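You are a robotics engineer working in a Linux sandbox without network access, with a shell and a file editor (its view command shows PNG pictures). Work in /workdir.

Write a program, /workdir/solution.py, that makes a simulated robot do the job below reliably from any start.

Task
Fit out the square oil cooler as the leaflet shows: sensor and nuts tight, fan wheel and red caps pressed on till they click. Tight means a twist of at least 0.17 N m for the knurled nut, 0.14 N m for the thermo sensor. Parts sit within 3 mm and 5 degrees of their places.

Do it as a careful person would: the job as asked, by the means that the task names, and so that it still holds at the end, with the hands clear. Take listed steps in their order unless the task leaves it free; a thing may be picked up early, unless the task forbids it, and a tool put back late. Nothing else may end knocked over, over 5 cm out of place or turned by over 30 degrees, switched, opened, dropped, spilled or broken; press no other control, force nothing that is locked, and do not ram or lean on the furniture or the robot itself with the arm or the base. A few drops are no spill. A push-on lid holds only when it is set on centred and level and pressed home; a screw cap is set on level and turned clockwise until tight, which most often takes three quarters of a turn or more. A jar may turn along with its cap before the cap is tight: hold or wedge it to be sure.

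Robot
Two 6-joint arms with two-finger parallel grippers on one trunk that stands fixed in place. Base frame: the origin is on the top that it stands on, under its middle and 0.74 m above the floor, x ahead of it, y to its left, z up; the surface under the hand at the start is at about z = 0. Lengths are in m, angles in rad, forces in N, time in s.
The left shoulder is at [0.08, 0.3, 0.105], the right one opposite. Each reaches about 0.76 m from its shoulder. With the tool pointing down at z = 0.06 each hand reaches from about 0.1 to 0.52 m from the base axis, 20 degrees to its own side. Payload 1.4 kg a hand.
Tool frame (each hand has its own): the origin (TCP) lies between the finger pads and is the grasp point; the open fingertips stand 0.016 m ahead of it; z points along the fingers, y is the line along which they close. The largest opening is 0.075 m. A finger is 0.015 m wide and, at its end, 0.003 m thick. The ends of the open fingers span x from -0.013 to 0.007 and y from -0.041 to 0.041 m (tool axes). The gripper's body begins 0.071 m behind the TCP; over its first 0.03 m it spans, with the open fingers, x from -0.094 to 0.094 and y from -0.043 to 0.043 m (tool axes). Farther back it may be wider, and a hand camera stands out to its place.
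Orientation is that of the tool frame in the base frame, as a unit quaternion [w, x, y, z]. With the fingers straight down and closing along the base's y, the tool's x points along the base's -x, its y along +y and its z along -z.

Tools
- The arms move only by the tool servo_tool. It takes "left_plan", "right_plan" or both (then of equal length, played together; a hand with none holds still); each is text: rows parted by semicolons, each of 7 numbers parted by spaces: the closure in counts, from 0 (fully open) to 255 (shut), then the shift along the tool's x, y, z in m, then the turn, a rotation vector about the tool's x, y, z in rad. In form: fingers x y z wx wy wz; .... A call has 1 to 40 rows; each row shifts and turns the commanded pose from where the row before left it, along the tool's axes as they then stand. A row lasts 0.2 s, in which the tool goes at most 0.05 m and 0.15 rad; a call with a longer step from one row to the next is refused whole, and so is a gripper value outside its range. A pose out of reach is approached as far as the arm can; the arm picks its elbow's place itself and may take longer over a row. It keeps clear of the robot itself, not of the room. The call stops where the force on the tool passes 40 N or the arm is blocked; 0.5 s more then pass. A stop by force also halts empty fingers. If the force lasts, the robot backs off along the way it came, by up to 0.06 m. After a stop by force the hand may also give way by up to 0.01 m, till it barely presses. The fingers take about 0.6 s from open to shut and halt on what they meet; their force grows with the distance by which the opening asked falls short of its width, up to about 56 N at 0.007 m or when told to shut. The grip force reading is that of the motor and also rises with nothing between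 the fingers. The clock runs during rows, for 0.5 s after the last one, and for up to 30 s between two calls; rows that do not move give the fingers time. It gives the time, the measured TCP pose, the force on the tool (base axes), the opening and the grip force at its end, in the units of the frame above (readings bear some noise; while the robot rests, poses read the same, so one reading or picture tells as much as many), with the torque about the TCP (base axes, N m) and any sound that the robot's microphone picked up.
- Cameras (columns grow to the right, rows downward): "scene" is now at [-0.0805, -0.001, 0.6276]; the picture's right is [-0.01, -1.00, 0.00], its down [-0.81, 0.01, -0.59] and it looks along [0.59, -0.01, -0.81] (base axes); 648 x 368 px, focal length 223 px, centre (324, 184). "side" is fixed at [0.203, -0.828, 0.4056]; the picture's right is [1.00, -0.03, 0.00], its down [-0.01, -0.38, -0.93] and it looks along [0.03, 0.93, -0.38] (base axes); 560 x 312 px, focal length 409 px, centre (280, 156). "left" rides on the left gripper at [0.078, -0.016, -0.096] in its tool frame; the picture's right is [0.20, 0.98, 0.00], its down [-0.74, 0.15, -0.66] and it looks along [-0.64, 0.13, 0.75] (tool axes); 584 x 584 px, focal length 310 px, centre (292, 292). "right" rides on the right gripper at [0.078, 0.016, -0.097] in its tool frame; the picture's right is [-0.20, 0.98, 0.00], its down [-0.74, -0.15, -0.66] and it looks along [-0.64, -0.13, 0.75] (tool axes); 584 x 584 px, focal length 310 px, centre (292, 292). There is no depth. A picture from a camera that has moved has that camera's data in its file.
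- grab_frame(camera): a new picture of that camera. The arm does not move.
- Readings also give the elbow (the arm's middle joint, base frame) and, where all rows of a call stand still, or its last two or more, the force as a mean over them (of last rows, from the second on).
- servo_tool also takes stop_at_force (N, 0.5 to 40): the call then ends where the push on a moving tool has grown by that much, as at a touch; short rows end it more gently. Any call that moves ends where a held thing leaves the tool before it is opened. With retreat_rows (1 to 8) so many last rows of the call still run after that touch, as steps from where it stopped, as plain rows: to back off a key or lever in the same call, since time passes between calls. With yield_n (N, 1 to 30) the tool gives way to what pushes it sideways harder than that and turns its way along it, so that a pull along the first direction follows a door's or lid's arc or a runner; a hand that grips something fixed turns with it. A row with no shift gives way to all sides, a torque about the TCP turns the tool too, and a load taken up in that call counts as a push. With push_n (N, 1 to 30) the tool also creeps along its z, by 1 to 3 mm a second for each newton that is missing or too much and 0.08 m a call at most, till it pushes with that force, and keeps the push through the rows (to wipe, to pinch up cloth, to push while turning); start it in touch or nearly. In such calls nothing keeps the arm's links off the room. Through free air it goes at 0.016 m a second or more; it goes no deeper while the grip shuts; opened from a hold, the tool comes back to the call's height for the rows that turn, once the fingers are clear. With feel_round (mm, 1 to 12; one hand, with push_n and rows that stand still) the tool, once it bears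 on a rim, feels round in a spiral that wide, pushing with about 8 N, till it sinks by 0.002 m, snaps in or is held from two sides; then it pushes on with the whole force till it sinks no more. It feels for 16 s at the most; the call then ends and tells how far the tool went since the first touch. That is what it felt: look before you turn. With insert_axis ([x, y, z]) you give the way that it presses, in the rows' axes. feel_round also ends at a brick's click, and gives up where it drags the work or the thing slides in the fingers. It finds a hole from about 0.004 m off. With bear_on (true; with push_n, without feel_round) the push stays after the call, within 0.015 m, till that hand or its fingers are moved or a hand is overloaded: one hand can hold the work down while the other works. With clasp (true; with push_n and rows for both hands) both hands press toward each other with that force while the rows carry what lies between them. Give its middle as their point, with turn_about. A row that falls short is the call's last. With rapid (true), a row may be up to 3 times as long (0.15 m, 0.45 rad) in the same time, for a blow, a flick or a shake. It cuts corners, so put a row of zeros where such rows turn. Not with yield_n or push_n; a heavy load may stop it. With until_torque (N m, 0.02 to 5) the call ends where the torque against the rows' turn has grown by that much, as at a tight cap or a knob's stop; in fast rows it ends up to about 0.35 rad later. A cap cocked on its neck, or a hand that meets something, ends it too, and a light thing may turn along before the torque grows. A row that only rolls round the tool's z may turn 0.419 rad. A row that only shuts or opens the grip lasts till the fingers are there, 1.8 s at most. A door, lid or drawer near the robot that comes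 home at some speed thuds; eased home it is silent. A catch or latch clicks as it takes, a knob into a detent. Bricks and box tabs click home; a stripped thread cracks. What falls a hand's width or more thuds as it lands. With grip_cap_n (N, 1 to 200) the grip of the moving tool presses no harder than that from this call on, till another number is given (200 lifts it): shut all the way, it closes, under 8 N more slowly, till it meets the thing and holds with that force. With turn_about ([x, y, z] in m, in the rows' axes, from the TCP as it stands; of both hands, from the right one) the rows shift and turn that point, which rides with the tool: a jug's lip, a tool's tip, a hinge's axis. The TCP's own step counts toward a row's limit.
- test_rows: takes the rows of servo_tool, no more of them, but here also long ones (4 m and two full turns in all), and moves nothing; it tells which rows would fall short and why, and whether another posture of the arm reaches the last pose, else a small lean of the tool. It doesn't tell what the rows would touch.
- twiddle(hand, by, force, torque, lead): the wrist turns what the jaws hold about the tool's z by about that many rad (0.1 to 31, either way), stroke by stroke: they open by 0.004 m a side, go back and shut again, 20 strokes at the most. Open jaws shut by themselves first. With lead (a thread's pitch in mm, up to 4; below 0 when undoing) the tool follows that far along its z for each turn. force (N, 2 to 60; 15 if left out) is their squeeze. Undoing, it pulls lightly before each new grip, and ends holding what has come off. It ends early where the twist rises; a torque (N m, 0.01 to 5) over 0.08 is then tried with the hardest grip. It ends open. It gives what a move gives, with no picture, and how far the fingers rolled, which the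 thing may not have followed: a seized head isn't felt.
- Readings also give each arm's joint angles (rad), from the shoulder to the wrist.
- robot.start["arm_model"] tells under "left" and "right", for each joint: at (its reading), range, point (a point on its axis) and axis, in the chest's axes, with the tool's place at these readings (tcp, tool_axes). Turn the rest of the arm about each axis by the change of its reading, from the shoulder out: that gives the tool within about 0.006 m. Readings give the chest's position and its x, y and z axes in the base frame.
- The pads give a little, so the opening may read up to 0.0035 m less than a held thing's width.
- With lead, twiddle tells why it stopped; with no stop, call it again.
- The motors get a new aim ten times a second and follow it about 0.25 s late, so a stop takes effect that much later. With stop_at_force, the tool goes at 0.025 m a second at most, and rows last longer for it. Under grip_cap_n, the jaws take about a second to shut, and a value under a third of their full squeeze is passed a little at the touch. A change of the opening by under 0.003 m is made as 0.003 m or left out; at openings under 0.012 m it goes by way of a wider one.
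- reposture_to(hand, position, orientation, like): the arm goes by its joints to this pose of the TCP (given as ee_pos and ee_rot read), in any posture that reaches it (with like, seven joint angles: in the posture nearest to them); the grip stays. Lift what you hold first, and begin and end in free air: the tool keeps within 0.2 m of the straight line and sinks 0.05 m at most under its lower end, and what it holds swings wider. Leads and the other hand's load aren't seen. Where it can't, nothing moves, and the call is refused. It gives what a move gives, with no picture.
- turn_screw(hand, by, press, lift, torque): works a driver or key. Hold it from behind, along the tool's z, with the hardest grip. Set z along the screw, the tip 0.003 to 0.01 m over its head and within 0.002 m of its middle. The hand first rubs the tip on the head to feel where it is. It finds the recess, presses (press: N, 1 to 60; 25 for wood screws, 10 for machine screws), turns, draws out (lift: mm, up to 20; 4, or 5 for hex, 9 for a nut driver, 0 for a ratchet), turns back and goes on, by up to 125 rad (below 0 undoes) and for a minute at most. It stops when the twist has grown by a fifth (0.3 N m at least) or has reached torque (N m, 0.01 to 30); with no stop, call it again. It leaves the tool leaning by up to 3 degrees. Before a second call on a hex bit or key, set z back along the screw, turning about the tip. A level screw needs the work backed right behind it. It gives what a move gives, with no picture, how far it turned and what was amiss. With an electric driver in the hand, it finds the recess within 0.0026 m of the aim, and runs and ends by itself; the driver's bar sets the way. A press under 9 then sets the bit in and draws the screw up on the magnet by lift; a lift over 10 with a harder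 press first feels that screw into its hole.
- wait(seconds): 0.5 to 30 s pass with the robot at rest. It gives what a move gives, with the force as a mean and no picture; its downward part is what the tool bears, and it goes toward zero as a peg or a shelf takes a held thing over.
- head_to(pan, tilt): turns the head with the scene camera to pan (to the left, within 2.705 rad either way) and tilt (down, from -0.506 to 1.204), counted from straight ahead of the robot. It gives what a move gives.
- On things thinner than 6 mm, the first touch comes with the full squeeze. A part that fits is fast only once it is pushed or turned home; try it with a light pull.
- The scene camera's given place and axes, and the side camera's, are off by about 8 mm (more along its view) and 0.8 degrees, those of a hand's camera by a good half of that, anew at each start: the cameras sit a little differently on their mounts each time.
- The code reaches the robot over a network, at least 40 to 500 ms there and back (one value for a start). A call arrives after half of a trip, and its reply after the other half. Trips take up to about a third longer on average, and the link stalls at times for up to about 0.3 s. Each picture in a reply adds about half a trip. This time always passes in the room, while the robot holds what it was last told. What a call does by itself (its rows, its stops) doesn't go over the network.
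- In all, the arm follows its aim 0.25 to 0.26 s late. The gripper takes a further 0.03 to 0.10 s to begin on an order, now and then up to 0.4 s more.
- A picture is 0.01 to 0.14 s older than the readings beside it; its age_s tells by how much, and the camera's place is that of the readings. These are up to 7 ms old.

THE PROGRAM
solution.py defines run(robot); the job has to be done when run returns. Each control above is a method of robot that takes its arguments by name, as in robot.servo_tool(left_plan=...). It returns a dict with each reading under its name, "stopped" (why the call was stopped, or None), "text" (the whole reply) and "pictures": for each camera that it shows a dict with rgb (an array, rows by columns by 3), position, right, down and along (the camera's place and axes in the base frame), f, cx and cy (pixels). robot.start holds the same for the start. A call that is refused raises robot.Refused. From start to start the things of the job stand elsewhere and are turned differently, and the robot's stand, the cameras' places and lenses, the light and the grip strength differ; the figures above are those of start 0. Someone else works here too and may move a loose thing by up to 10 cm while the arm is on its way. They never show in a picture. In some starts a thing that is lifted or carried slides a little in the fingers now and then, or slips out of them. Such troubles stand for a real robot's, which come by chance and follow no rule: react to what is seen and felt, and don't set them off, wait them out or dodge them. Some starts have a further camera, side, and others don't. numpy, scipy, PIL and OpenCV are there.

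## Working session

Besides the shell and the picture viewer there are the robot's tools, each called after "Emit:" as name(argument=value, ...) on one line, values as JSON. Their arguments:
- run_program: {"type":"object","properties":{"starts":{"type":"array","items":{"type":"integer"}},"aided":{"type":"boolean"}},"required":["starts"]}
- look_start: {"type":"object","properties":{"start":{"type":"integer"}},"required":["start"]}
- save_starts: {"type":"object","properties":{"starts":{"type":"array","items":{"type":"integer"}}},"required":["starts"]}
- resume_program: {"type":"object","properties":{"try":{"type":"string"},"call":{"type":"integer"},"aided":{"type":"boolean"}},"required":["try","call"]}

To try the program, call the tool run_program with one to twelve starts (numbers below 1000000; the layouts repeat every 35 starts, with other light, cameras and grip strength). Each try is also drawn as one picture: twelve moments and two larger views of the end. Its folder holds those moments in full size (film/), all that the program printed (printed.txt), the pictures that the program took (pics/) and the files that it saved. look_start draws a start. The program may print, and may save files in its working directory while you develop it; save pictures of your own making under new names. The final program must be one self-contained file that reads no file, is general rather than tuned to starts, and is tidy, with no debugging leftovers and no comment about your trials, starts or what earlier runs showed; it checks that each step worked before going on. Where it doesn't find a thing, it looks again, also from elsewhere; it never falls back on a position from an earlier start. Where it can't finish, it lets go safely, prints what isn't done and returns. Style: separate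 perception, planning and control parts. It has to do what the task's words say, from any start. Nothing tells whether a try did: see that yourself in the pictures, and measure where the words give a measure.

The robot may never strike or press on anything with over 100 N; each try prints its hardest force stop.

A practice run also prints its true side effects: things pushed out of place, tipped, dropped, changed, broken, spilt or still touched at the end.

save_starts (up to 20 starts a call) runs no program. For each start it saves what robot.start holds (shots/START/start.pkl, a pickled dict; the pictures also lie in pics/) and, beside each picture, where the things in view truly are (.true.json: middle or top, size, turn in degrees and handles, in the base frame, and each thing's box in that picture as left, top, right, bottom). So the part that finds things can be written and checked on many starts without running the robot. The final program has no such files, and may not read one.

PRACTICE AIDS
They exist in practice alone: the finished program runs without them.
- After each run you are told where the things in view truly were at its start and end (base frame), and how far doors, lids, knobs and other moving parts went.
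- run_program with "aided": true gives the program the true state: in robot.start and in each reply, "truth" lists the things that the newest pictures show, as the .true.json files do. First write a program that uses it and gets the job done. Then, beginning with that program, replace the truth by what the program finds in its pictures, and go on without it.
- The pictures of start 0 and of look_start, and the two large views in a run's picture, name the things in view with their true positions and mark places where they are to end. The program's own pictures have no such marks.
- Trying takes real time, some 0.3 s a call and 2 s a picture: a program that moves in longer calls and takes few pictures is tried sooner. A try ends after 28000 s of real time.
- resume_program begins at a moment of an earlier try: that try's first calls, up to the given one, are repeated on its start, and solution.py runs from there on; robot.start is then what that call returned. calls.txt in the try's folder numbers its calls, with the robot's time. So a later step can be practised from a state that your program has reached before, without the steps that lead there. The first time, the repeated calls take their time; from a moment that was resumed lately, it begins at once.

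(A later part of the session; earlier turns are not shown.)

View /workdir/v/a.png

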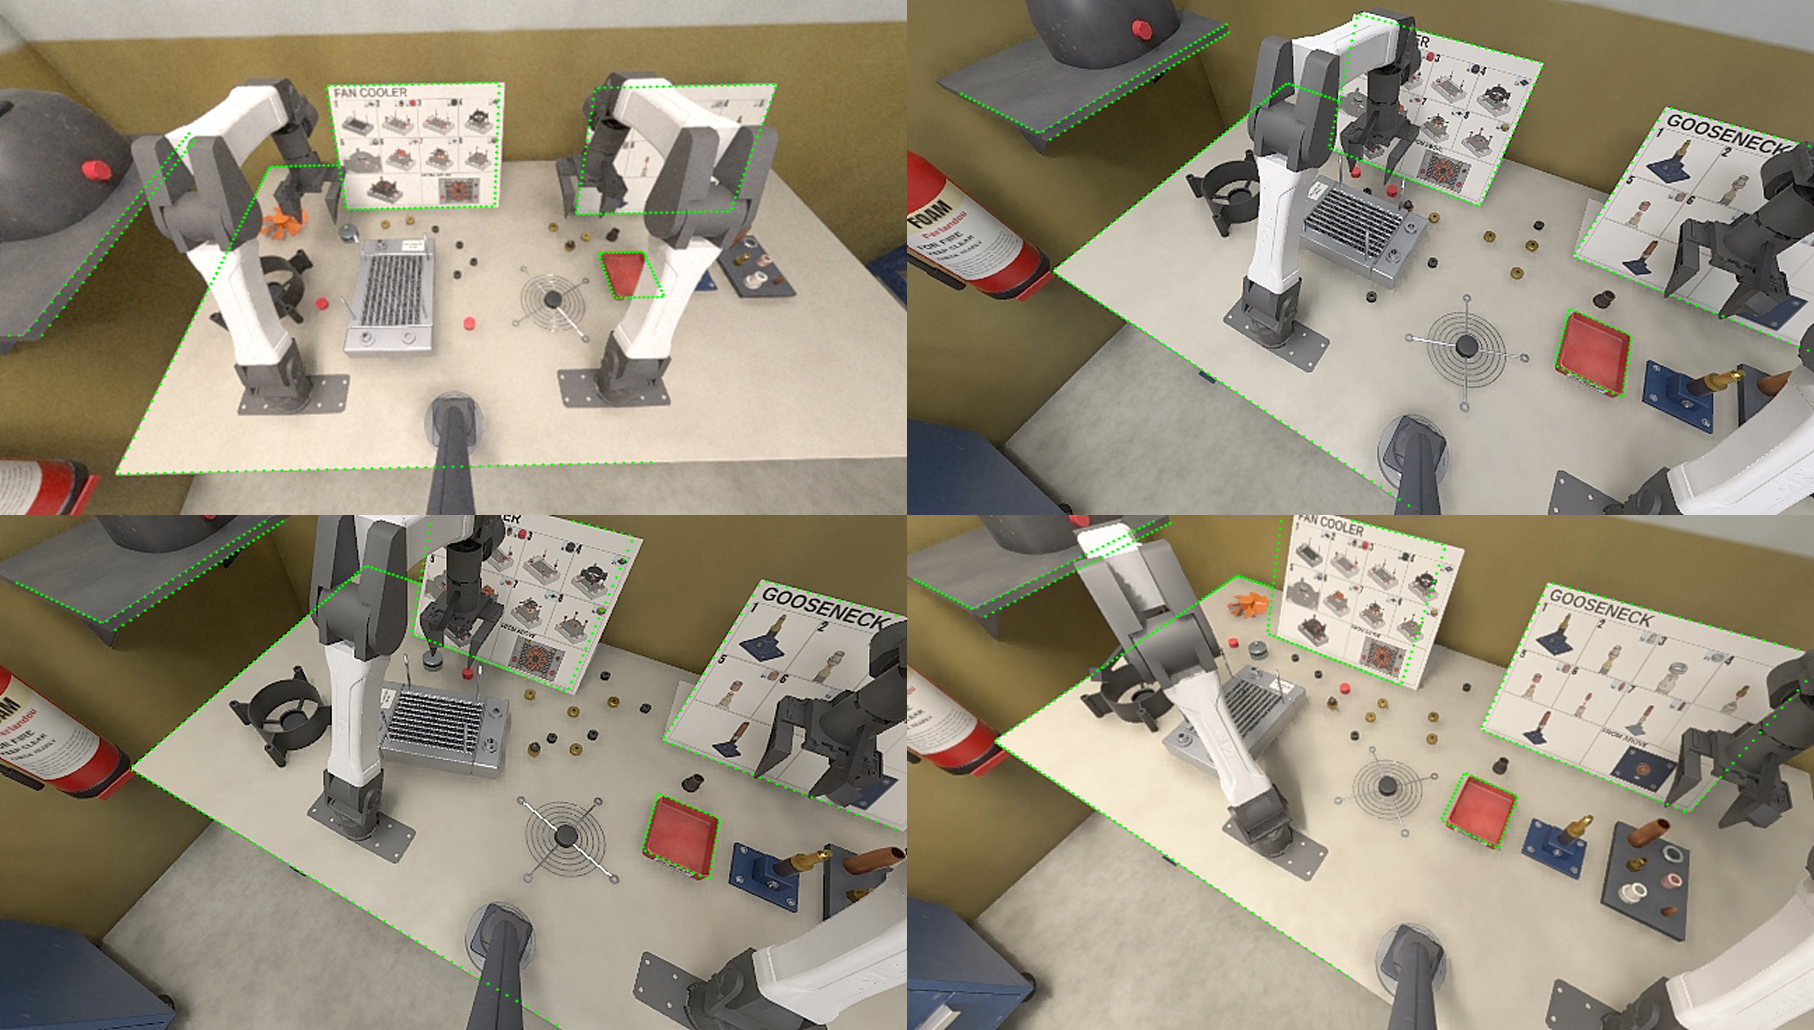

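```bash
cd /workdir && ls && wc -l src/*.py
```

```text
__pycache__
all.py
ba0.pkl
ba0.py
dev.py
dims1.pkl
dims1.py
dims2.pkl
dims2.py
dims3.pkl
dims3.py
dims4.py
fing0.py
fing1.py
kfit.py
kfit2.py
kin.py
lay.py
lib.py
mont.py
p1.py
pics
plot.py
plotlay.py
room0.py
room1.py
runs
shots
solution.py
src
start0
v
  108 src/a_geometry.py
  123 src/b_solids.py
   42 src/c_models.py
  203 src/d_tracker.py
  476 total
```

```bash
cd /workdir && cat src/a_geometry.py src/b_solids.py src/c_models.py
```

```text
"""Fits out the square oil cooler: sensor, caps, spacers, shroud, motor, wheel, guard, nuts.

Perception fits outlines of the known parts to the pictures and learns from them how far the
arms and cameras are from their readings. Planning picks grasps and ways that the joints allow.
Control moves the arms, and the job checks every step before it goes on.
"""
import itertools
from dataclasses import dataclass, field, replace

import cv2
import numpy as np
from scipy.spatial import ConvexHull
from scipy.spatial.transform import Rotation

MM = 1e-3
DEG = np.pi / 180
UP = np.array([0.0, 0.0, 1.0])


# ======================================================================================
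# Geometry: poses are 4 x 4 matrices, a twist is a shift followed by a rotation vector
# ======================================================================================

def norm(v):
    return np.linalg.norm(v, axis=-1)


def unit(v):
    return v / np.maximum(norm(v), 1e-12)[..., None]


def wrap(angle, period=2 * np.pi):
    return (angle + period / 2) % period - period / 2


def skew(v):
    return np.array([[0, -v[2], v[1]], [v[2], 0, -v[0]], [-v[1], v[0], 0]], float)


def rotation(vector):
    angle = float(np.sqrt(np.dot(vector, vector)))
    if angle < 1e-12:
        return np.eye(3)
    k = skew(vector) / angle
    return np.eye(3) + np.sin(angle) * k + (1 - np.cos(angle)) * k @ k


def rotation_vector(matrix):
    return Rotation.from_matrix(matrix[:3, :3]).as_rotvec()


def turn_between(a, b):
    """The shortest rotation vector that takes the direction a to b."""
    axis = np.cross(a, b)
    return unit(axis) * np.arctan2(norm(axis), np.dot(a, b))


def pose(position=(0, 0, 0), matrix=None):
    out = np.eye(4)
    out[:3, 3] = position
    if matrix is not None:
        out[:3, :3] = matrix
    return out


def upright(x=0.0, y=0.0, z=0.0, yaw=0.0):
    return pose((x, y, z), rotation(UP * yaw))


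def inverse(frame):
    back = frame[:3, :3].T
    return pose(-back @ frame[:3, 3], back)


def apply(frame, points):
    return np.asarray(points) @ frame[:3, :3].T + frame[:3, 3]


def from_twist(twist):
    return pose(twist[:3], rotation(twist[3:]))


def to_twist(frame):
    return np.r_[frame[:3, 3], rotation_vector(frame)]


def adjoint(frame):
    """Takes a small twist given in a frame to the frame's parent."""
    r = frame[:3, :3]
    return np.block([[r, skew(frame[:3, 3]) @ r], [np.zeros((3, 3)), r]])


def shifted(frame, shift):
    return pose(shift) @ frame


def yaw_of(frame):
    return np.arctan2(frame[1, 0] - frame[0, 1], frame[0, 0] + frame[1, 1])


def tilt_of(frame):
    return np.arccos(np.clip(frame[2, 2], -1, 1))


def spread(*sigmas):
    return np.diag(np.square(sigmas))


# ======================================================================================
# Perception: solids, their outlines, and what they hide
# ======================================================================================
# An outline is a list of strokes (points, tangents, shade). The inside of a stroke lies to
# its left; shade is +1 where the inside is the brighter side, -1 the darker, 0 either.

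def straight_stroke(a, b, shade, gap):
    count = max(2, int(norm(b - a) / gap + 0.37))
    along = (np.arange(count) + 0.5) / count
    return a + along[:, None] * (b - a), np.tile(unit(b - a), (count, 1)), shade


def round_stroke(centre, radius, shade, gap):
    count = max(20, int(2 * np.pi * radius / gap))
    angle = np.arange(count) * 2 * np.pi / count
    c, s = np.cos(angle), np.sin(angle)
    return centre + radius * np.c_[c, s, 0 * c], np.c_[-s, c, 0 * c], shade


@dataclass
class Line:
    a: np.ndarray
    b: np.ndarray
    shade: int = 0
    gap: float = 4 * MM

    def strokes(self, eye):
        return [straight_stroke(self.a, self.b, self.shade, self.gap)]

    def hides(self, points, eye):
        return False


@dataclass
class Rod:
    a: np.ndarray
    b: np.ndarray
    radius: float
    shade: int = 0
    gap: float = 4 * MM

    def strokes(self, eye):
        axis = unit(self.b - self.a)
        out = eye - self.a - axis * np.dot(eye - self.a, axis)
        lean = min(1.0, self.radius / max(norm(out), 1e-9))
        front = unit(out) * self.radius * lean
        side = np.cross(axis, unit(out)) * self.radius * np.sqrt(1 - lean ** 2)
        if lean == 1.0:
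            return []
        return [straight_stroke(self.a + front + side, self.b + front + side, self.shade, self.gap),
                straight_stroke(self.b + front - side, self.a + front - side, self.shade, self.gap)]

    def hides(self, points, eye):
        return False


@dataclass
class Tube:
    """An upright cylinder. Its edges: t top, s sides, f foot, h bore's top, i bore's foot."""
    x: float
    y: float
    radius: float
    low: float
    high: float
    bore: float = 0.0
    edges: dict = field(default_factory=dict)
    gap: float = 2 * MM

    def strokes(self, eye):
        foot, top = np.array([self.x, self.y, self.low]), np.array([self.x, self.y, self.high])
        rings = {"t": (top, self.radius), "f": (foot, self.radius),
                 "h": (top, self.bore), "i": (foot, self.bore)}
        out = []
        for name, shade in self.edges.items():
            if name == "s":
                out += Rod(foot, top, self.radius, shade, self.gap).strokes(eye)
            else:
                out.append(round_stroke(*rings[name], shade, self.gap))
        return out

    def hides(self, points, eye):
        slack = 0.1 * MM
        ray = eye - points
        rise = np.where(np.abs(ray[:, 2]) < 1e-9, 1e-9, ray[:, 2])
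        ends = (np.array([[self.low + slack], [self.high - slack]]) - points[:, 2]) / rise
        first, last = np.maximum(ends.min(0), 0), np.minimum(ends.max(0), 1)
        start, way = points[:, :2] - (self.x, self.y), ray[:, :2]
        nearest = np.clip(-(start * way).sum(1) / ((way * way).sum(1) + 1e-12), first, last)
        near, enter, leave = (norm(start + way * t[:, None]) for t in (nearest, first, last))
        return ((first < last) & (near < self.radius - slack)
                & (np.maximum(enter, leave) > self.bore + slack))


class Block:
    """A convex body that only hides things."""

    def __init__(self, corners):
        self.corners = np.asarray(corners, float)
        self.faces = np.unique(ConvexHull(self.corners).equations.round(7), axis=0)

    def strokes(self, eye):
        return []

    def hides(self, points, eye):
        height = points @ self.faces[:, :3].T + self.faces[:, 3] + 0.1 * MM
        slope = (eye - points) @ self.faces[:, :3].T
        slope[np.abs(slope) < 1e-12] = 1e-12
        crossing = -height / slope
        first = np.where(slope < 0, crossing, 0).max(1).clip(0)
        return first < np.where(slope > 0, crossing, 1).min(1).clip(max=1)


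def hidden(bodies, points, eye):
    """Which points the bodies, pairs of (solids, pose), hide from the eye."""
    out = np.zeros(len(points), bool)
    for solids, frame in bodies:
        back = inverse(frame)
        local, local_eye = apply(back, points), apply(back, eye)
        for solid in solids:
            out |= solid.hides(local, local_eye)
    return out


# ======================================================================================
# Perception: models of the things (sizes in mm, origins in the middle of their feet)
# ======================================================================================

def mm(*values):
    return np.array(values, float) * MM


def tube(radius, low, high, bore=0.0, at=(0, 0), gap=2.0, **edges):
    return Tube(*mm(*at, radius, low, high, bore), edges, gap * MM)


def chain(points, shade=0, gap=4.0, closed=False):
    points = mm(*points, *points[:closed])
    return [Line(a, b, shade, gap * MM) for a, b in zip(points, points[1:])]


def box_corners(x, y, z):
    return mm(*itertools.product(x, y, z))


CORNERS = [(72, 72), (-72, 72), (-72, -72), (72, -72)]
PORTS = [(114, -40), (-114, -40)]
SENSOR_BOSS = (114, 40)


def cooler_solids():
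    out = [Rod(mm(-84, y, 43.7), mm(84, y, 43.7), 1.5 * MM, 1, 7 * MM) for y in np.linspace(-60, 60, 10)]
    out += [tube(2.85, 45, 136, at=corner, gap=3, s=0) for corner in CORNERS]
    for port in PORTS:
        out += [tube(8.75, 51.7, 64, 6.15, port, t=0, h=-1, s=0), tube(15, 46, 51.7, 0, port, t=0, f=0)]
    out.append(tube(12.7, 46, 55.4, 7.25, SENSOR_BOSS, t=0, h=-1, f=0))
    for side in (1, -1):
        out += chain([(side * 136.7, -80, 44.8), (side * 136.7, 80, 44.8)])
        out += chain([(86, side * 84.4, 44.9), (-86, side * 84.4, 44.9)])
        out += chain([(side * 87.8, -side * 60, 45.5), (side * 87.8, side * 60, 45.5)], -1, 2)
        for end in (1, -1):
            out += chain([(end * 94, side * 83.6, 44.8), (end * 132, side * 83.6, 44.8)])
    label = [(-129.2, 9.8, 46), (-98.9, 9.8, 46), (-98.9, 60.1, 46), (-129.2, 60.1, 46)]
    return out + chain(label, 0, 3, True) + [Block(box_corners((-136, 136), (-83, 83), (0, 41)))]
```

```bash
cd /workdir && cat src/d_tracker.py lib.py
```

```text
# ======================================================================================
# Perception: fitting an outline to the edges of a picture
# ======================================================================================

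class Picture:
    def __init__(self, data):
        self.rgb = np.ascontiguousarray(data["rgb"], np.uint8)
        self.size = np.array(self.rgb.shape[1::-1])
        self.focal = float(data["f"])
        self.centre = np.array([data["cx"], data["cy"]]) - 0.5
        axes = np.array([data["right"], data["down"], data["along"]]).T
        self.read_pose = pose(data["position"], Rotation.from_matrix(axes).as_matrix())
        self.smooth = cv2.GaussianBlur(self.rgb.astype(np.float32), (0, 0), 0.7)

    def project(self, points):
        return self.focal * points[..., :2] / np.maximum(points[..., 2:], 1e-3) + self.centre

    def rays(self, pixels):
        flat = (np.asarray(pixels) - self.centre) / self.focal
        return np.concatenate([flat, np.ones(flat.shape[:-1] + (1,))], -1)

    def contains(self, pixels, margin=3):
        return ((pixels >= margin) & (pixels <= self.size - 1 - margin)).all(-1)

    def sample(self, pixels):
        return cv2.remap(self.smooth, pixels.astype(np.float32), None, cv2.INTER_LINEAR,
                         borderMode=cv2.BORDER_REPLICATE)


def contrast(inner, outer):
    """Of steps in colour: the rise in grey, the size, and how much they count (0 to 1)."""
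    third = np.full(3, 1 / 3, np.float32)
    step = inner - outer
    rise = step @ third
    power = np.maximum(2 * (step * step) @ third - rise * rise, 0)
    floor = 3.0 + 0.03 * ((inner + outer) @ third)
    return rise, np.sqrt(power), power / (power + floor * floor)


class Outline:
    """The visible outline of solids at a pose in the camera's frame."""

    def __init__(self, picture, solids, frame, covers=()):
        self.picture = picture
        eye = inverse(frame)[:3, 3]
        strokes = [stroke for solid in solids for stroke in solid.strokes(eye)]
        local = np.vstack([s[0] for s in strokes])
        points = apply(frame, local)
        pixels = picture.project(points)
        facing = ~hidden([(solids, np.eye(4))], local, eye)
        self.shown = facing & (points[:, 2] > 0.02) & picture.contains(pixels)
        self.shown[self.shown] = ~hidden(covers, points[self.shown], np.zeros(3))
        self.share = self.shown.sum() / max(facing.sum(), 1)
        counts = [len(s[0]) for s in strokes]
        self.shade = np.repeat([s[2] for s in strokes], counts)[self.shown]
        self.stroke = np.repeat(np.arange(len(strokes)), counts)[self.shown]
        self.local, points, self.pixels = local[self.shown], points[self.shown], pixels[self.shown]
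        lens = np.zeros((len(points), 2, 3))
        lens[:, 0, 0] = lens[:, 1, 1] = 1
        lens[:, :, 2] = -points[:, :2] / points[:, 2:]
        lens = lens @ frame[:3, :3] * (picture.focal / points[:, 2])[:, None, None]
        tangents = np.vstack([s[1] for s in strokes])[self.shown]
        self.along = unit(np.einsum("nij,nj->ni", lens, tangents))
        self.inward = np.c_[self.along[:, 1], -self.along[:, 0]]
        self.flow = np.concatenate([lens, np.cross(self.local[:, None], lens)], 2)
        self.slope = np.einsum("ni,nij->nj", self.inward, self.flow)

    def __len__(self):
        return len(self.pixels)

    def edges(self, reach):
        """Offsets (pixels, inward) and weights of the edges that cross each normal."""
        offsets = np.arange(-reach - 2, reach + 3)
        across = self.pixels[:, None] + offsets[:, None] * self.inward[:, None]
        profile = np.mean([self.picture.sample(across + t * self.along[:, None])
                           for t in (-1.3, 0, 1.3)], 0)
        rise, size, weight = contrast(profile[:, 2:], profile[:, :-2])
        size = np.where(self.shade[:, None] * rise < 0, 0, size)
        before, middle, after = size[:, :-2], size[:, 1:-1], size[:, 2:]
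        peak = (middle > before) & (middle >= after)
        fine = 0.5 * (after - before) / np.maximum(2 * middle - before - after, 1e-6)
        strongest = cv2.dilate(size.astype(np.float32), np.ones((1, 7), np.uint8))[:, 1:-1]
        weight = peak * weight[:, 1:-1] * np.minimum(1, 2 * middle / (strongest + 1e-6)) ** 2
        return offsets[2:-2] + fine.clip(-0.5, 0.5), weight


@dataclass
class Fit:
    frame: np.ndarray
    support: float = 0.0      # the share of the visible outline that lies on edges
    share: float = 0.0        # the share of the outline that is in view
    surprise: float = 0.0     # the distance from the guess, in standard deviations
    information: np.ndarray = field(default_factory=lambda: np.zeros((6, 6)))
    pull: np.ndarray = field(default_factory=lambda: np.zeros(6))


def settle_outline(picture, solids, guess, covariance, covers, twist, widths):
    """Draws the outline onto the nearest edges, heeding ever nearer ones."""
    stiffness = np.linalg.inv(covariance)
    for width in widths:
        outline = Outline(picture, solids, guess @ from_twist(twist), covers)
        if len(outline) < 8:
            return Fit(guess)
        offsets, weights = outline.edges(int(2.5 * width + 2))
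        origin = twist
        for _ in range(3):
            miss = offsets - (outline.slope @ (twist - origin))[:, None]
            belief = weights * np.exp(-0.5 * (miss / width) ** 2)
            total = belief.sum(1)
            wanted = (belief * offsets).sum(1) / (total + 1e-9) + outline.slope @ origin
            trust = total / (total + 0.25)
            crowd = np.bincount(outline.stroke, trust)[outline.stroke]
            weighted = outline.slope.T * trust / (0.3 * width ** 2 * (1 + crowd / 8))
            information, pull = weighted @ outline.slope, weighted @ wanted
            twist = np.linalg.solve(information + stiffness, pull)
    return Fit(guess @ from_twist(twist), float(belief.max(1).mean()), outline.share,
               float(np.sqrt(twist @ stiffness @ twist)), information, pull)


class EdgeChart:
    """Says for many poses at once how well an outline would lie on the edges of a picture."""
    WAYS = 8

    def __init__(self, outline, guess, reach):
        picture = self.picture = outline.picture
        self.guess = guess
        self.corner = np.maximum(outline.pixels.min(0) - reach, 0).astype(int)
        far = (outline.pixels.max(0) + reach).astype(int)
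        patch = picture.smooth[self.corner[1]:far[1], self.corner[0]:far[0]]
        pick = np.unique(np.linspace(0, len(outline) - 1, 170).astype(int))
        self.points = outline.local[pick].T.astype(np.float32)
        angle = np.arctan2(outline.inward[pick, 1], outline.inward[pick, 0])
        turns, way = np.divmod(np.round(angle * self.WAYS / np.pi).astype(int), self.WAYS)
        shade = outline.shade[pick] * np.where(turns % 2, -1, 1)
        layers, self.layer = np.unique(np.c_[way, shade], axis=0, return_inverse=True)
        dx, dy = (cv2.Sobel(patch, -1, i, 1 - i, scale=0.125) for i in (1, 0))
        steepest = contrast(dx, -dx)[1] ** 2 + contrast(dy, -dy)[1] ** 2 + 1e-6
        self.layers = []
        for way, group in itertools.groupby(layers, lambda layer: layer[0]):
            angle = way * np.pi / self.WAYS
            half = dx * np.float32(np.cos(angle)) + dy * np.float32(np.sin(angle))
            rise, size, weight = contrast(patch + half, patch - half)
            weight = 255 * weight * np.minimum(size * size / steepest, 1) ** 4
            self.layers += [np.where(shade * rise < 0, 0, weight).astype(np.uint8) for _, shade in group]

    def scores(self, twists, slack):
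        box = np.ones((2 * int(slack / 2) + 1,) * 2, np.uint8)
        chart = np.array([cv2.GaussianBlur(cv2.dilate(layer, box), (0, 0), 0.6 * slack)
                          for layer in self.layers])
        chart = np.pad(chart, ((0, 0), (1, 1), (1, 1)), constant_values=50)
        scores = []
        for batch in np.array_split(twists, len(twists) // 1000 + 1):
            turns = (self.guess[:3, :3] @ Rotation.from_rotvec(batch[:, 3:]).as_matrix()).astype(np.float32)
            points = (turns.reshape(-1, 3) @ self.points).reshape(len(batch), 3, -1)
            points += apply(self.guess, batch[:, :3]).astype(np.float32)[..., None]
            zoom = self.picture.focal / np.maximum(points[:, 2], 1e-3)
            column, row = ((points[:, i] * zoom + float(self.picture.centre[i] - self.corner[i] + 1.5))
                           .clip(0, chart.shape[2 - i] - 1).astype(np.int32) for i in (0, 1))
            cell = (self.layer.astype(np.int32) * chart.shape[1] + row) * chart.shape[2] + column
            scores.append(chart.ravel()[cell].mean(1))
        return np.concatenate(scores)


def likely_twists(outline, guess, covariance):
    """A few twists off the guess that lay the outline near edges, by a narrowing random search."""
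    root = np.linalg.cholesky(covariance)
    _, doubts, ways = np.linalg.svd(outline.flow.reshape(-1, 6) @ root / np.sqrt(len(outline)),
                                    full_matrices=False)
    if doubts[0] < 1.2:
        return []
    basis = ways @ root.T
    chart = EdgeChart(outline, guess, 4 * doubts[0] + 6)
    chance = np.random.default_rng(0)
    count = int(np.clip(25 * np.prod(1 + doubts / 2.5), 300, 60000))
    matters = doubts > 0.5
    crowd = chance.normal(0, 1.3, (count, 6)) * matters
    for slack, keep, stir in ((4, 300, 1.5), (3, 150, 1.1), (2, 80, 0.8), (2, 40, 0.5), (1, 40, 0)):
        merit = chart.scores(crowd @ basis, slack) - 0.3 * (crowd ** 2).sum(1)
        crowd = crowd[np.argsort(-merit)[:min(keep, count // 12)]]
        if stir:
            young = np.repeat(crowd, 20, 0)
            young += chance.normal(0, 1, young.shape) * np.minimum(stir / (doubts + 1e-9), 0.5) * matters
            crowd = np.vstack([crowd, young])
    distinct = []
    for member in crowd:
        if all(norm((member - other) * doubts) > 3 for other in distinct):
            distinct.append(member)
    return [member @ basis for member in distinct[:3]]


def fit_outline(picture, solids, guess, covariance, covers=()):
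    """The pose near the guess (camera frame; covariance of a twist in the guess's frame)."""
    covariance = covariance + 1e-12 * np.eye(6)
    outline = Outline(picture, solids, guess, covers)
    if len(outline) < 8:
        return Fit(guess)
    fits = [settle_outline(picture, solids, guess, covariance, covers, twist, (2.0, 1.4, 1.0))
            for twist in [np.zeros(6)] + likely_twists(outline, guess, covariance)]
    best = max(fits, key=lambda fit: fit.support - 0.002 * fit.surprise ** 2)
    return settle_outline(picture, solids, guess, covariance, covers,
                          to_twist(inverse(guess) @ best.frame), (1.5, 1.0, 0.8))


import glob,pickle,sys,os
exec(compile(''.join(open(f).read() for f in sorted(glob.glob('/workdir/src/*.py'))),'/workdir/all.py','exec'))
open('/workdir/all.py','w').write(''.join(open(f).read() for f in sorted(glob.glob('/workdir/src/*.py'))))
from mont import mont
np.set_printoptions(precision=2,suppress=True,linewidth=190)
def draw(pic,items,scale=2,gamma=.75,crop=None):
    im=((pic.rgb[...,::-1]/255.)**gamma*255).astype('u1')
    im=cv2.resize(im,None,fx=scale,fy=scale,interpolation=cv2.INTER_CUBIC)
    for k,it in enumerate(items):
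        o=Outline(pic,*it)
        for p in o.pixels: cv2.circle(im,tuple(int(v) for v in np.round(((p+.5)*scale-.5)*8)),7,[(0,255,0),(255,0,255),(255,255,0),(0,0,255)][k%4],-1,cv2.LINE_AA,3)
    if crop is not None:
        x,y,r=[int(v*scale) for v in crop];im=np.pad(im,((r,r),(r,r),(0,0)))[max(y,0):y+2*r,max(x,0):x+2*r]
    return im
def fit_dims(make,d,views,free,widths=(2.5,1.5,1.0,.8,.8),sig=3.,verbose=True):
    """views: dicts with pic, guess, cov, covers, (twist); make(d,view)->solids ; d in mm"""
    d=dict(d);d0=dict(d)
    for w in widths:
        H=np.eye(len(free))/sig**2;g=np.array([d0[k]-d[k] for k in free])/sig**2
        for v in views:
            S=make(d,v)
            f=settle_outline(v['pic'],S,v['guess'],v['cov'],v['covers'],v.get('twist',np.zeros(6)),(w,));v['fit']=f
            tw=v['twist']=to_twist(inverse(v['guess'])@f.frame)
            o=Outline(v['pic'],S,f.frame,v['covers'])
            if len(o)<8: continue
            off,wt=o.edges(int(2.5*w+2));b=wt*np.exp(-.5*(off/w)**2);tot=b.sum(1);want=(b*off).sum(1)/(tot+1e-9);tr=tot/(tot+.25)
            v['res']=(o.stroke,b.max(1),want)
            tr=tr/(.3*w*w*(1+np.bincount(o.stroke,tr)[o.stroke]/8))
            eye=inverse(f.frame)[:3,3];Jd=[]
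            for k in free:
                for eps in(1e-3,-1e-3):
                    P=np.vstack([s[0] for so in make({**d,k:d[k]+eps},v) for s in so.strokes(eye)])
                    if len(P)==len(o.shown):break
                Jd.append(((v['pic'].project(apply(f.frame,P[o.shown]))-o.pixels)*o.inward).sum(1)/eps)
            Jd=np.array(Jd).T;Jp=o.slope;K=np.linalg.inv(v['cov'])
            A=(Jp.T*tr)@Jp+K;B=(Jp.T*tr)@Jd;gp=(Jp.T*tr)@want-K@tw
            H+=(Jd.T*tr)@Jd-B.T@np.linalg.solve(A,B);g+=(Jd.T*tr)@want-B.T@np.linalg.solve(A,gp)
        for k,s in zip(free,np.linalg.solve(H,g)): d[k]+=s
        if verbose: print(w,'support',round(np.mean([v['fit'].support for v in views]),3))
    print(', '.join(f'{k}={d[k]:.2f}' for k in free));print(np.sqrt(np.diag(np.linalg.inv(H))))
    st,b,wn=[np.concatenate([v['res'][i] for v in views if 'res' in v]) for i in range(3)]
    print(' '.join(f'{i}:{b[st==i].mean():.2f}/{(b*wn)[st==i].sum()/(b[st==i].sum()+1e-9):.1f}' for i in np.unique(st)))
    return d
def V(*a): return np.array(a,float)*MM
```

```bash
cd /workdir && cat dev.py kin.py solution.py lay.py mont.py
```

```text
import numpy as np, pickle
from kin import *
np.set_printoptions(precision=4,suppress=True,linewidth=170)
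def pose(r,h):
    q=r[h+'_ee_rot']; return np.array(r[h+'_ee_pos']), Rot.from_quat([q[1],q[2],q[3],q[0]]).as_matrix()
def txt(rs): return '; '.join('%d '%r[0]+' '.join('%.6f'%v for v in r[1:]) for r in rs)
LOG=[]
class Hand:
    def __init__(s,robot,h):
        s.robot=robot;s.h=h;s.r=robot.start
        st=robot.start if 'arm_model' in robot.start else pickle.load(open('/workdir/shots/0/start.pkl','rb'))
        s.arm=Arm(st,h);s.p,s.R=pose(s.r,h);s.g=0
    def q(s): return np.array(s.r[s.h+'_joint angles'])[J]
    def rows(s,p1,R1,step=.03,ang=.12):
        p,R=s.p,s.R;p1=np.array(p1,float)
        rv=logr(R.T@R1)
        n=int(max(1,np.ceil(np.linalg.norm(p1-p)/step),np.ceil(np.linalg.norm(rv)/ang)))
        out=[[s.g,*((R@rotv(rv*i/n)).T@(p1-p)/n),*(rv/n)] for i in range(n)]
        s.p,s.R=p1,R1
        return out
    def send(s,rs,**k):
        for i in range(0,len(rs),40):
            s.r=s.robot.servo_tool(**{s.h+'_plan':txt(rs[i:i+40])},**k)
        s.report();return s.r
    def report(s):
        p,R=pose(s.r,s.h);qc,e=s.arm.ik(s.p,s.R,s.q())
        known=('time','left_','right_','chest','head','left joints','right joints','stops so')
        extra=[l for l in s.r['text'].split('\n') if not l.startswith(known)]
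        print('t',s.r['time'],'p',p,'e',np.round((p-s.p)*1000,1),'dq',np.round((s.q()-qc)*1000),'F',s.r[s.h+'_wrist_force'],s.r[s.h+'_ft_torque'],'w',s.r[s.h+'_width'],s.r[s.h+'_grip_force'],s.r['stopped'] or '',extra or '')
        LOG.append(dict(kind='move',h=s.h,cmd=(s.p,s.R),qc=qc,q=s.q(),r={k:v for k,v in s.r.items() if k!='pictures'}))
    def go(s,p1,R1=None,hold=0,step=.03,ang=.12,**k):
        R1=s.R if R1 is None else R1
        return s.send(s.rows(p1,R1,step,ang)+[[s.g,0,0,0,0,0,0]]*hold,**k)
    def goj(s,p1,R1,hold=2):
        q0,_=s.arm.ik(s.p,s.R,s.q());q1,e=s.arm.ik(np.array(p1,float),R1)
        if e>1e-4 or (q1<s.arm.rng[:,0]+.03).any() or (q1>s.arm.rng[:,1]-.03).any(): return None
        n=int(np.abs(q1-q0).max()/.09)+1;rs=[]
        for i in range(n): rs+=s.rows(*s.arm.fk(q0+(q1-q0)*(i+1)/n),.045,.145)
        return s.send(rs+[[s.g,0,0,0,0,0,0]]*hold)
    def grip(s,g,**k):
        s.g=g;return s.send([[g,0,0,0,0,0,0]],**k)
    def snap(s,tag='',cam=None):
        r=s.robot.grab_frame(camera=cam or s.h)
        LOG.append(dict(kind='pic',tag=tag,h=s.h,cam=cam or s.h,pic=r['pictures'][cam or s.h],truth=r.get('truth'),q=s.q(),pose=pose(s.r,s.h),w=s.r[s.h+'_width']))
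        return r
def save(): pickle.dump(LOG,open('log.pkl','wb'))
import numpy as np
from scipy.spatial.transform import Rotation as Rot
def rotv(v):
    v=np.asarray(v,float);a=np.linalg.norm(v)
    if a<1e-12: return np.eye(3)
    x,y,z=v/a;K=np.array([[0,-z,y],[z,0,-x],[-y,x,0]])
    return np.eye(3)+np.sin(a)*K+(1-np.cos(a))*K@K
def logr(R): return Rot.from_matrix(R).as_rotvec()
DOWN=np.diag([-1.,1,-1])
def ori(yaw=0,pitch=0,roll=0):
    return rotv([0,0,np.radians(yaw)])@rotv([0,-np.radians(pitch),0])@DOWN@rotv([0,0,np.radians(roll)])
J=[0,1,3,4,5,6]
class Arm:
    def __init__(s,start,h):
        m=start['arm_model'][h];c=np.array(start['chest position'])
        s.at=np.array(m['at'])[J];s.rng=np.array(m['range'])[J];s.pt=np.array(m['point'])[J]+c
        s.ax=np.array(m['axis'])[J];s.ax/=np.linalg.norm(s.ax,axis=1)[:,None]
        s.tcp=np.array(m['tcp'])+c;s.R=Rot.from_matrix(np.array(m['tool_axes']).T).as_matrix()
    def fk(s,q,jac=False):
        R=np.eye(3);t=np.zeros(3);A=[];P=[]
        for i in range(6):
            A.append(R@s.ax[i]);P.append(R@s.pt[i]+t)
            Ri=rotv(s.ax[i]*(q[i]-s.at[i]));t=t+R@(s.pt[i]-Ri@s.pt[i]);R=R@Ri
        p=R@s.tcp+t;R=R@s.R
        if jac:
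            A=np.array(A);P=np.array(P)
            return p,R,np.vstack([np.cross(A,p-P).T,A.T]),A,P
        return p,R
    def ik(s,p1,R1,q=None):
        q=s.at.copy() if q is None else q.copy()
        for i in range(60):
            p,R,Jm,_,_=s.fk(q,True);e=np.r_[p1-p,logr(R1@R.T)]
            if np.linalg.norm(e)<1e-5:break
            d=Jm.T@np.linalg.solve(Jm@Jm.T+1e-5*np.eye(6),e);q+=d*min(1,.4/np.abs(d).max())
        return q,np.linalg.norm(e)
if __name__=='__main__':
    import pickle
    np.set_printoptions(precision=4,suppress=True,linewidth=170)
    d=pickle.load(open('shots/0/start.pkl','rb'))
    for h in('left','right'):
        a=Arm(d,h);p,R,_,A,P=a.fk(np.array([0,0,np.pi/2,0,np.pi/2,0]),True);print(p,R,A,P,sep='\n')
    a=Arm(d,'left')
    rs=np.arange(.08,.75,.04);print('    ',' '.join('%4d'%(r*1000) for r in rs))
    for z in[.01,.04,.06,.1,.14,.15,.16,.17,.18,.19,.2,.22,.25,.3]:
        row=[]
        for r in rs:
            for pit in range(0,70,1):
                q,e=a.ik(np.array([.06+r,.3,z]),ori(0,pit))
                if e<1e-4 and (q>a.rng[:,0]).all() and (q<a.rng[:,1]).all():break
            row.append(pit)
        print('%4d'%(z*1000),' '.join('%4d'%v for v in row))
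import sys; sys.path.insert(0,'/workdir')
from dev import *
import io,contextlib
def run(robot):
  res={}
  with contextlib.redirect_stdout(open('out.txt','w')):
    L=Hand(robot,'left')
    L.goj([.36,.36,.15],ori(5,3))
    rng=np.random.default_rng(0)
    def err(p): return (pose(L.r,'left')[0]-p)*1000
    for it in range(70):
        while True:
            yaw=rng.uniform(15,50);r=rng.uniform(.2,.38);p=np.array([.06+r*np.cos(np.radians(yaw)),.3+r*np.sin(np.radians(yaw)),rng.uniform(.135,.16)])
            if L.goj(p,ori(yaw,0,rng.uniform(-40,40)),hold=0):break
        m='ABCDEFG'[it%7];E=[err(p)]
        for k in range(4):
            if m=='A': L.send([[0,0,0,.0002*(-1)**i,0,0,0] for i in range(6)])
            if m=='B': p=p-[0,0,.006];L.go(p,step=.00101)
            if m=='C': p=p-[0,0,.009];L.go(p,step=.00301)
            if m=='D': L.go(L.p-.7*E[-1]/1000)
            if m=='E': L.send(sum([L.rows(p+[0,0,z/1000],L.R) for z in(4,-3,2,-1,0)],[]))
            if m=='F': L.send([[0]*7]*6)
            if m=='G': p=p-[0,0,.004];L.go(L.p-[0,0,.004]-(k>0)*.6*E[-1]*[1,1,0]/1000,step=.0012)
            E.append(err(p))
        res.setdefault(m,[]).append(E)
    save()
  for m,E in res.items():
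    E=np.array(E);print(m,'xy rms',np.sqrt((E[...,:2]**2).sum(-1).mean(0)).round(2),'z',E[...,2].mean(0).round(1),E[...,2].std(0).round(1))
import json,pickle,glob,numpy as np
def truth(s):
    out={}
    for f in glob.glob(f'shots/{s}/pics/*.true.json'):
        for t in json.load(open(f))['things']:
            out[(t['name'],tuple(t['centre']))]=t
    return list(out.values())
if __name__=='__main__':
    import collections
    A=collections.defaultdict(list)
    for s in range(40):
        T=truth(s); d=pickle.load(open(f'shots/{s}/start.pkl','rb'))
        c=[t for t in T if 'cooler' in t['name']][0]
        g=lambda n:[t for t in T if n in t['name']]
        print(s,len(T),c['centre'][:2],c['yaw'],c['size'],'sh',[(t['centre'][:2],t['yaw']) for t in g('shroud')],'wh',[t['centre'][:2] for t in g('wheel')],'gd',[t['centre'][:2] for t in g('guard')],[ (k[0:2],p['f']) for k,p in d['pictures'].items()][:3],c['foot_top_z'])
        for t in T: A[t['name']].append(t['centre']+t['size']+[t['tilt']])
    for k,v in A.items():
        v=np.array(v);print(k,len(v),v.min(0),v.max(0))
import sys,cv2,numpy as np
def mont(files,cols=3,scale=1.0,rot=False,crop=None,out='v/a.png',label=True):
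    ims=[]
    for f in files:
        im=cv2.imread(f) if isinstance(f,str) else f
        if crop: im=im[crop[1]:crop[3],crop[0]:crop[2]]
        if rot: im=im[::-1,::-1]
        im=cv2.resize(np.ascontiguousarray(im),None,fx=scale,fy=scale,interpolation=cv2.INTER_CUBIC if scale>=1 else cv2.INTER_AREA)
        if label and isinstance(f,str): cv2.putText(im,f.split('/')[-1][:-4],(2,12),0,.45,(0,255,255),1)
        ims.append(im)
    h=max(i.shape[0] for i in ims);w=max(i.shape[1] for i in ims)
    ims=[np.pad(i,((0,h-i.shape[0]),(0,w-i.shape[1]),(0,0))) for i in ims]
    cols=min(cols,len(ims))
    while len(ims)%cols: ims.append(np.zeros_like(ims[0]))
    cv2.imwrite(out,np.vstack([np.hstack(ims[i:i+cols]) for i in range(0,len(ims),cols)]))
if __name__=='__main__':
    import argparse
    p=argparse.ArgumentParser();p.add_argument('f',nargs='+');p.add_argument('-c',type=int,default=3);p.add_argument('-s',type=float,default=1);p.add_argument('-r',action='store_true');p.add_argument('-k');p.add_argument('-o',default='v/a.png')
    a=p.parse_args();mont(a.f,a.c,a.s,a.r,[int(v) for v in a.k.split(',')] if a.k else None,a.o)
```

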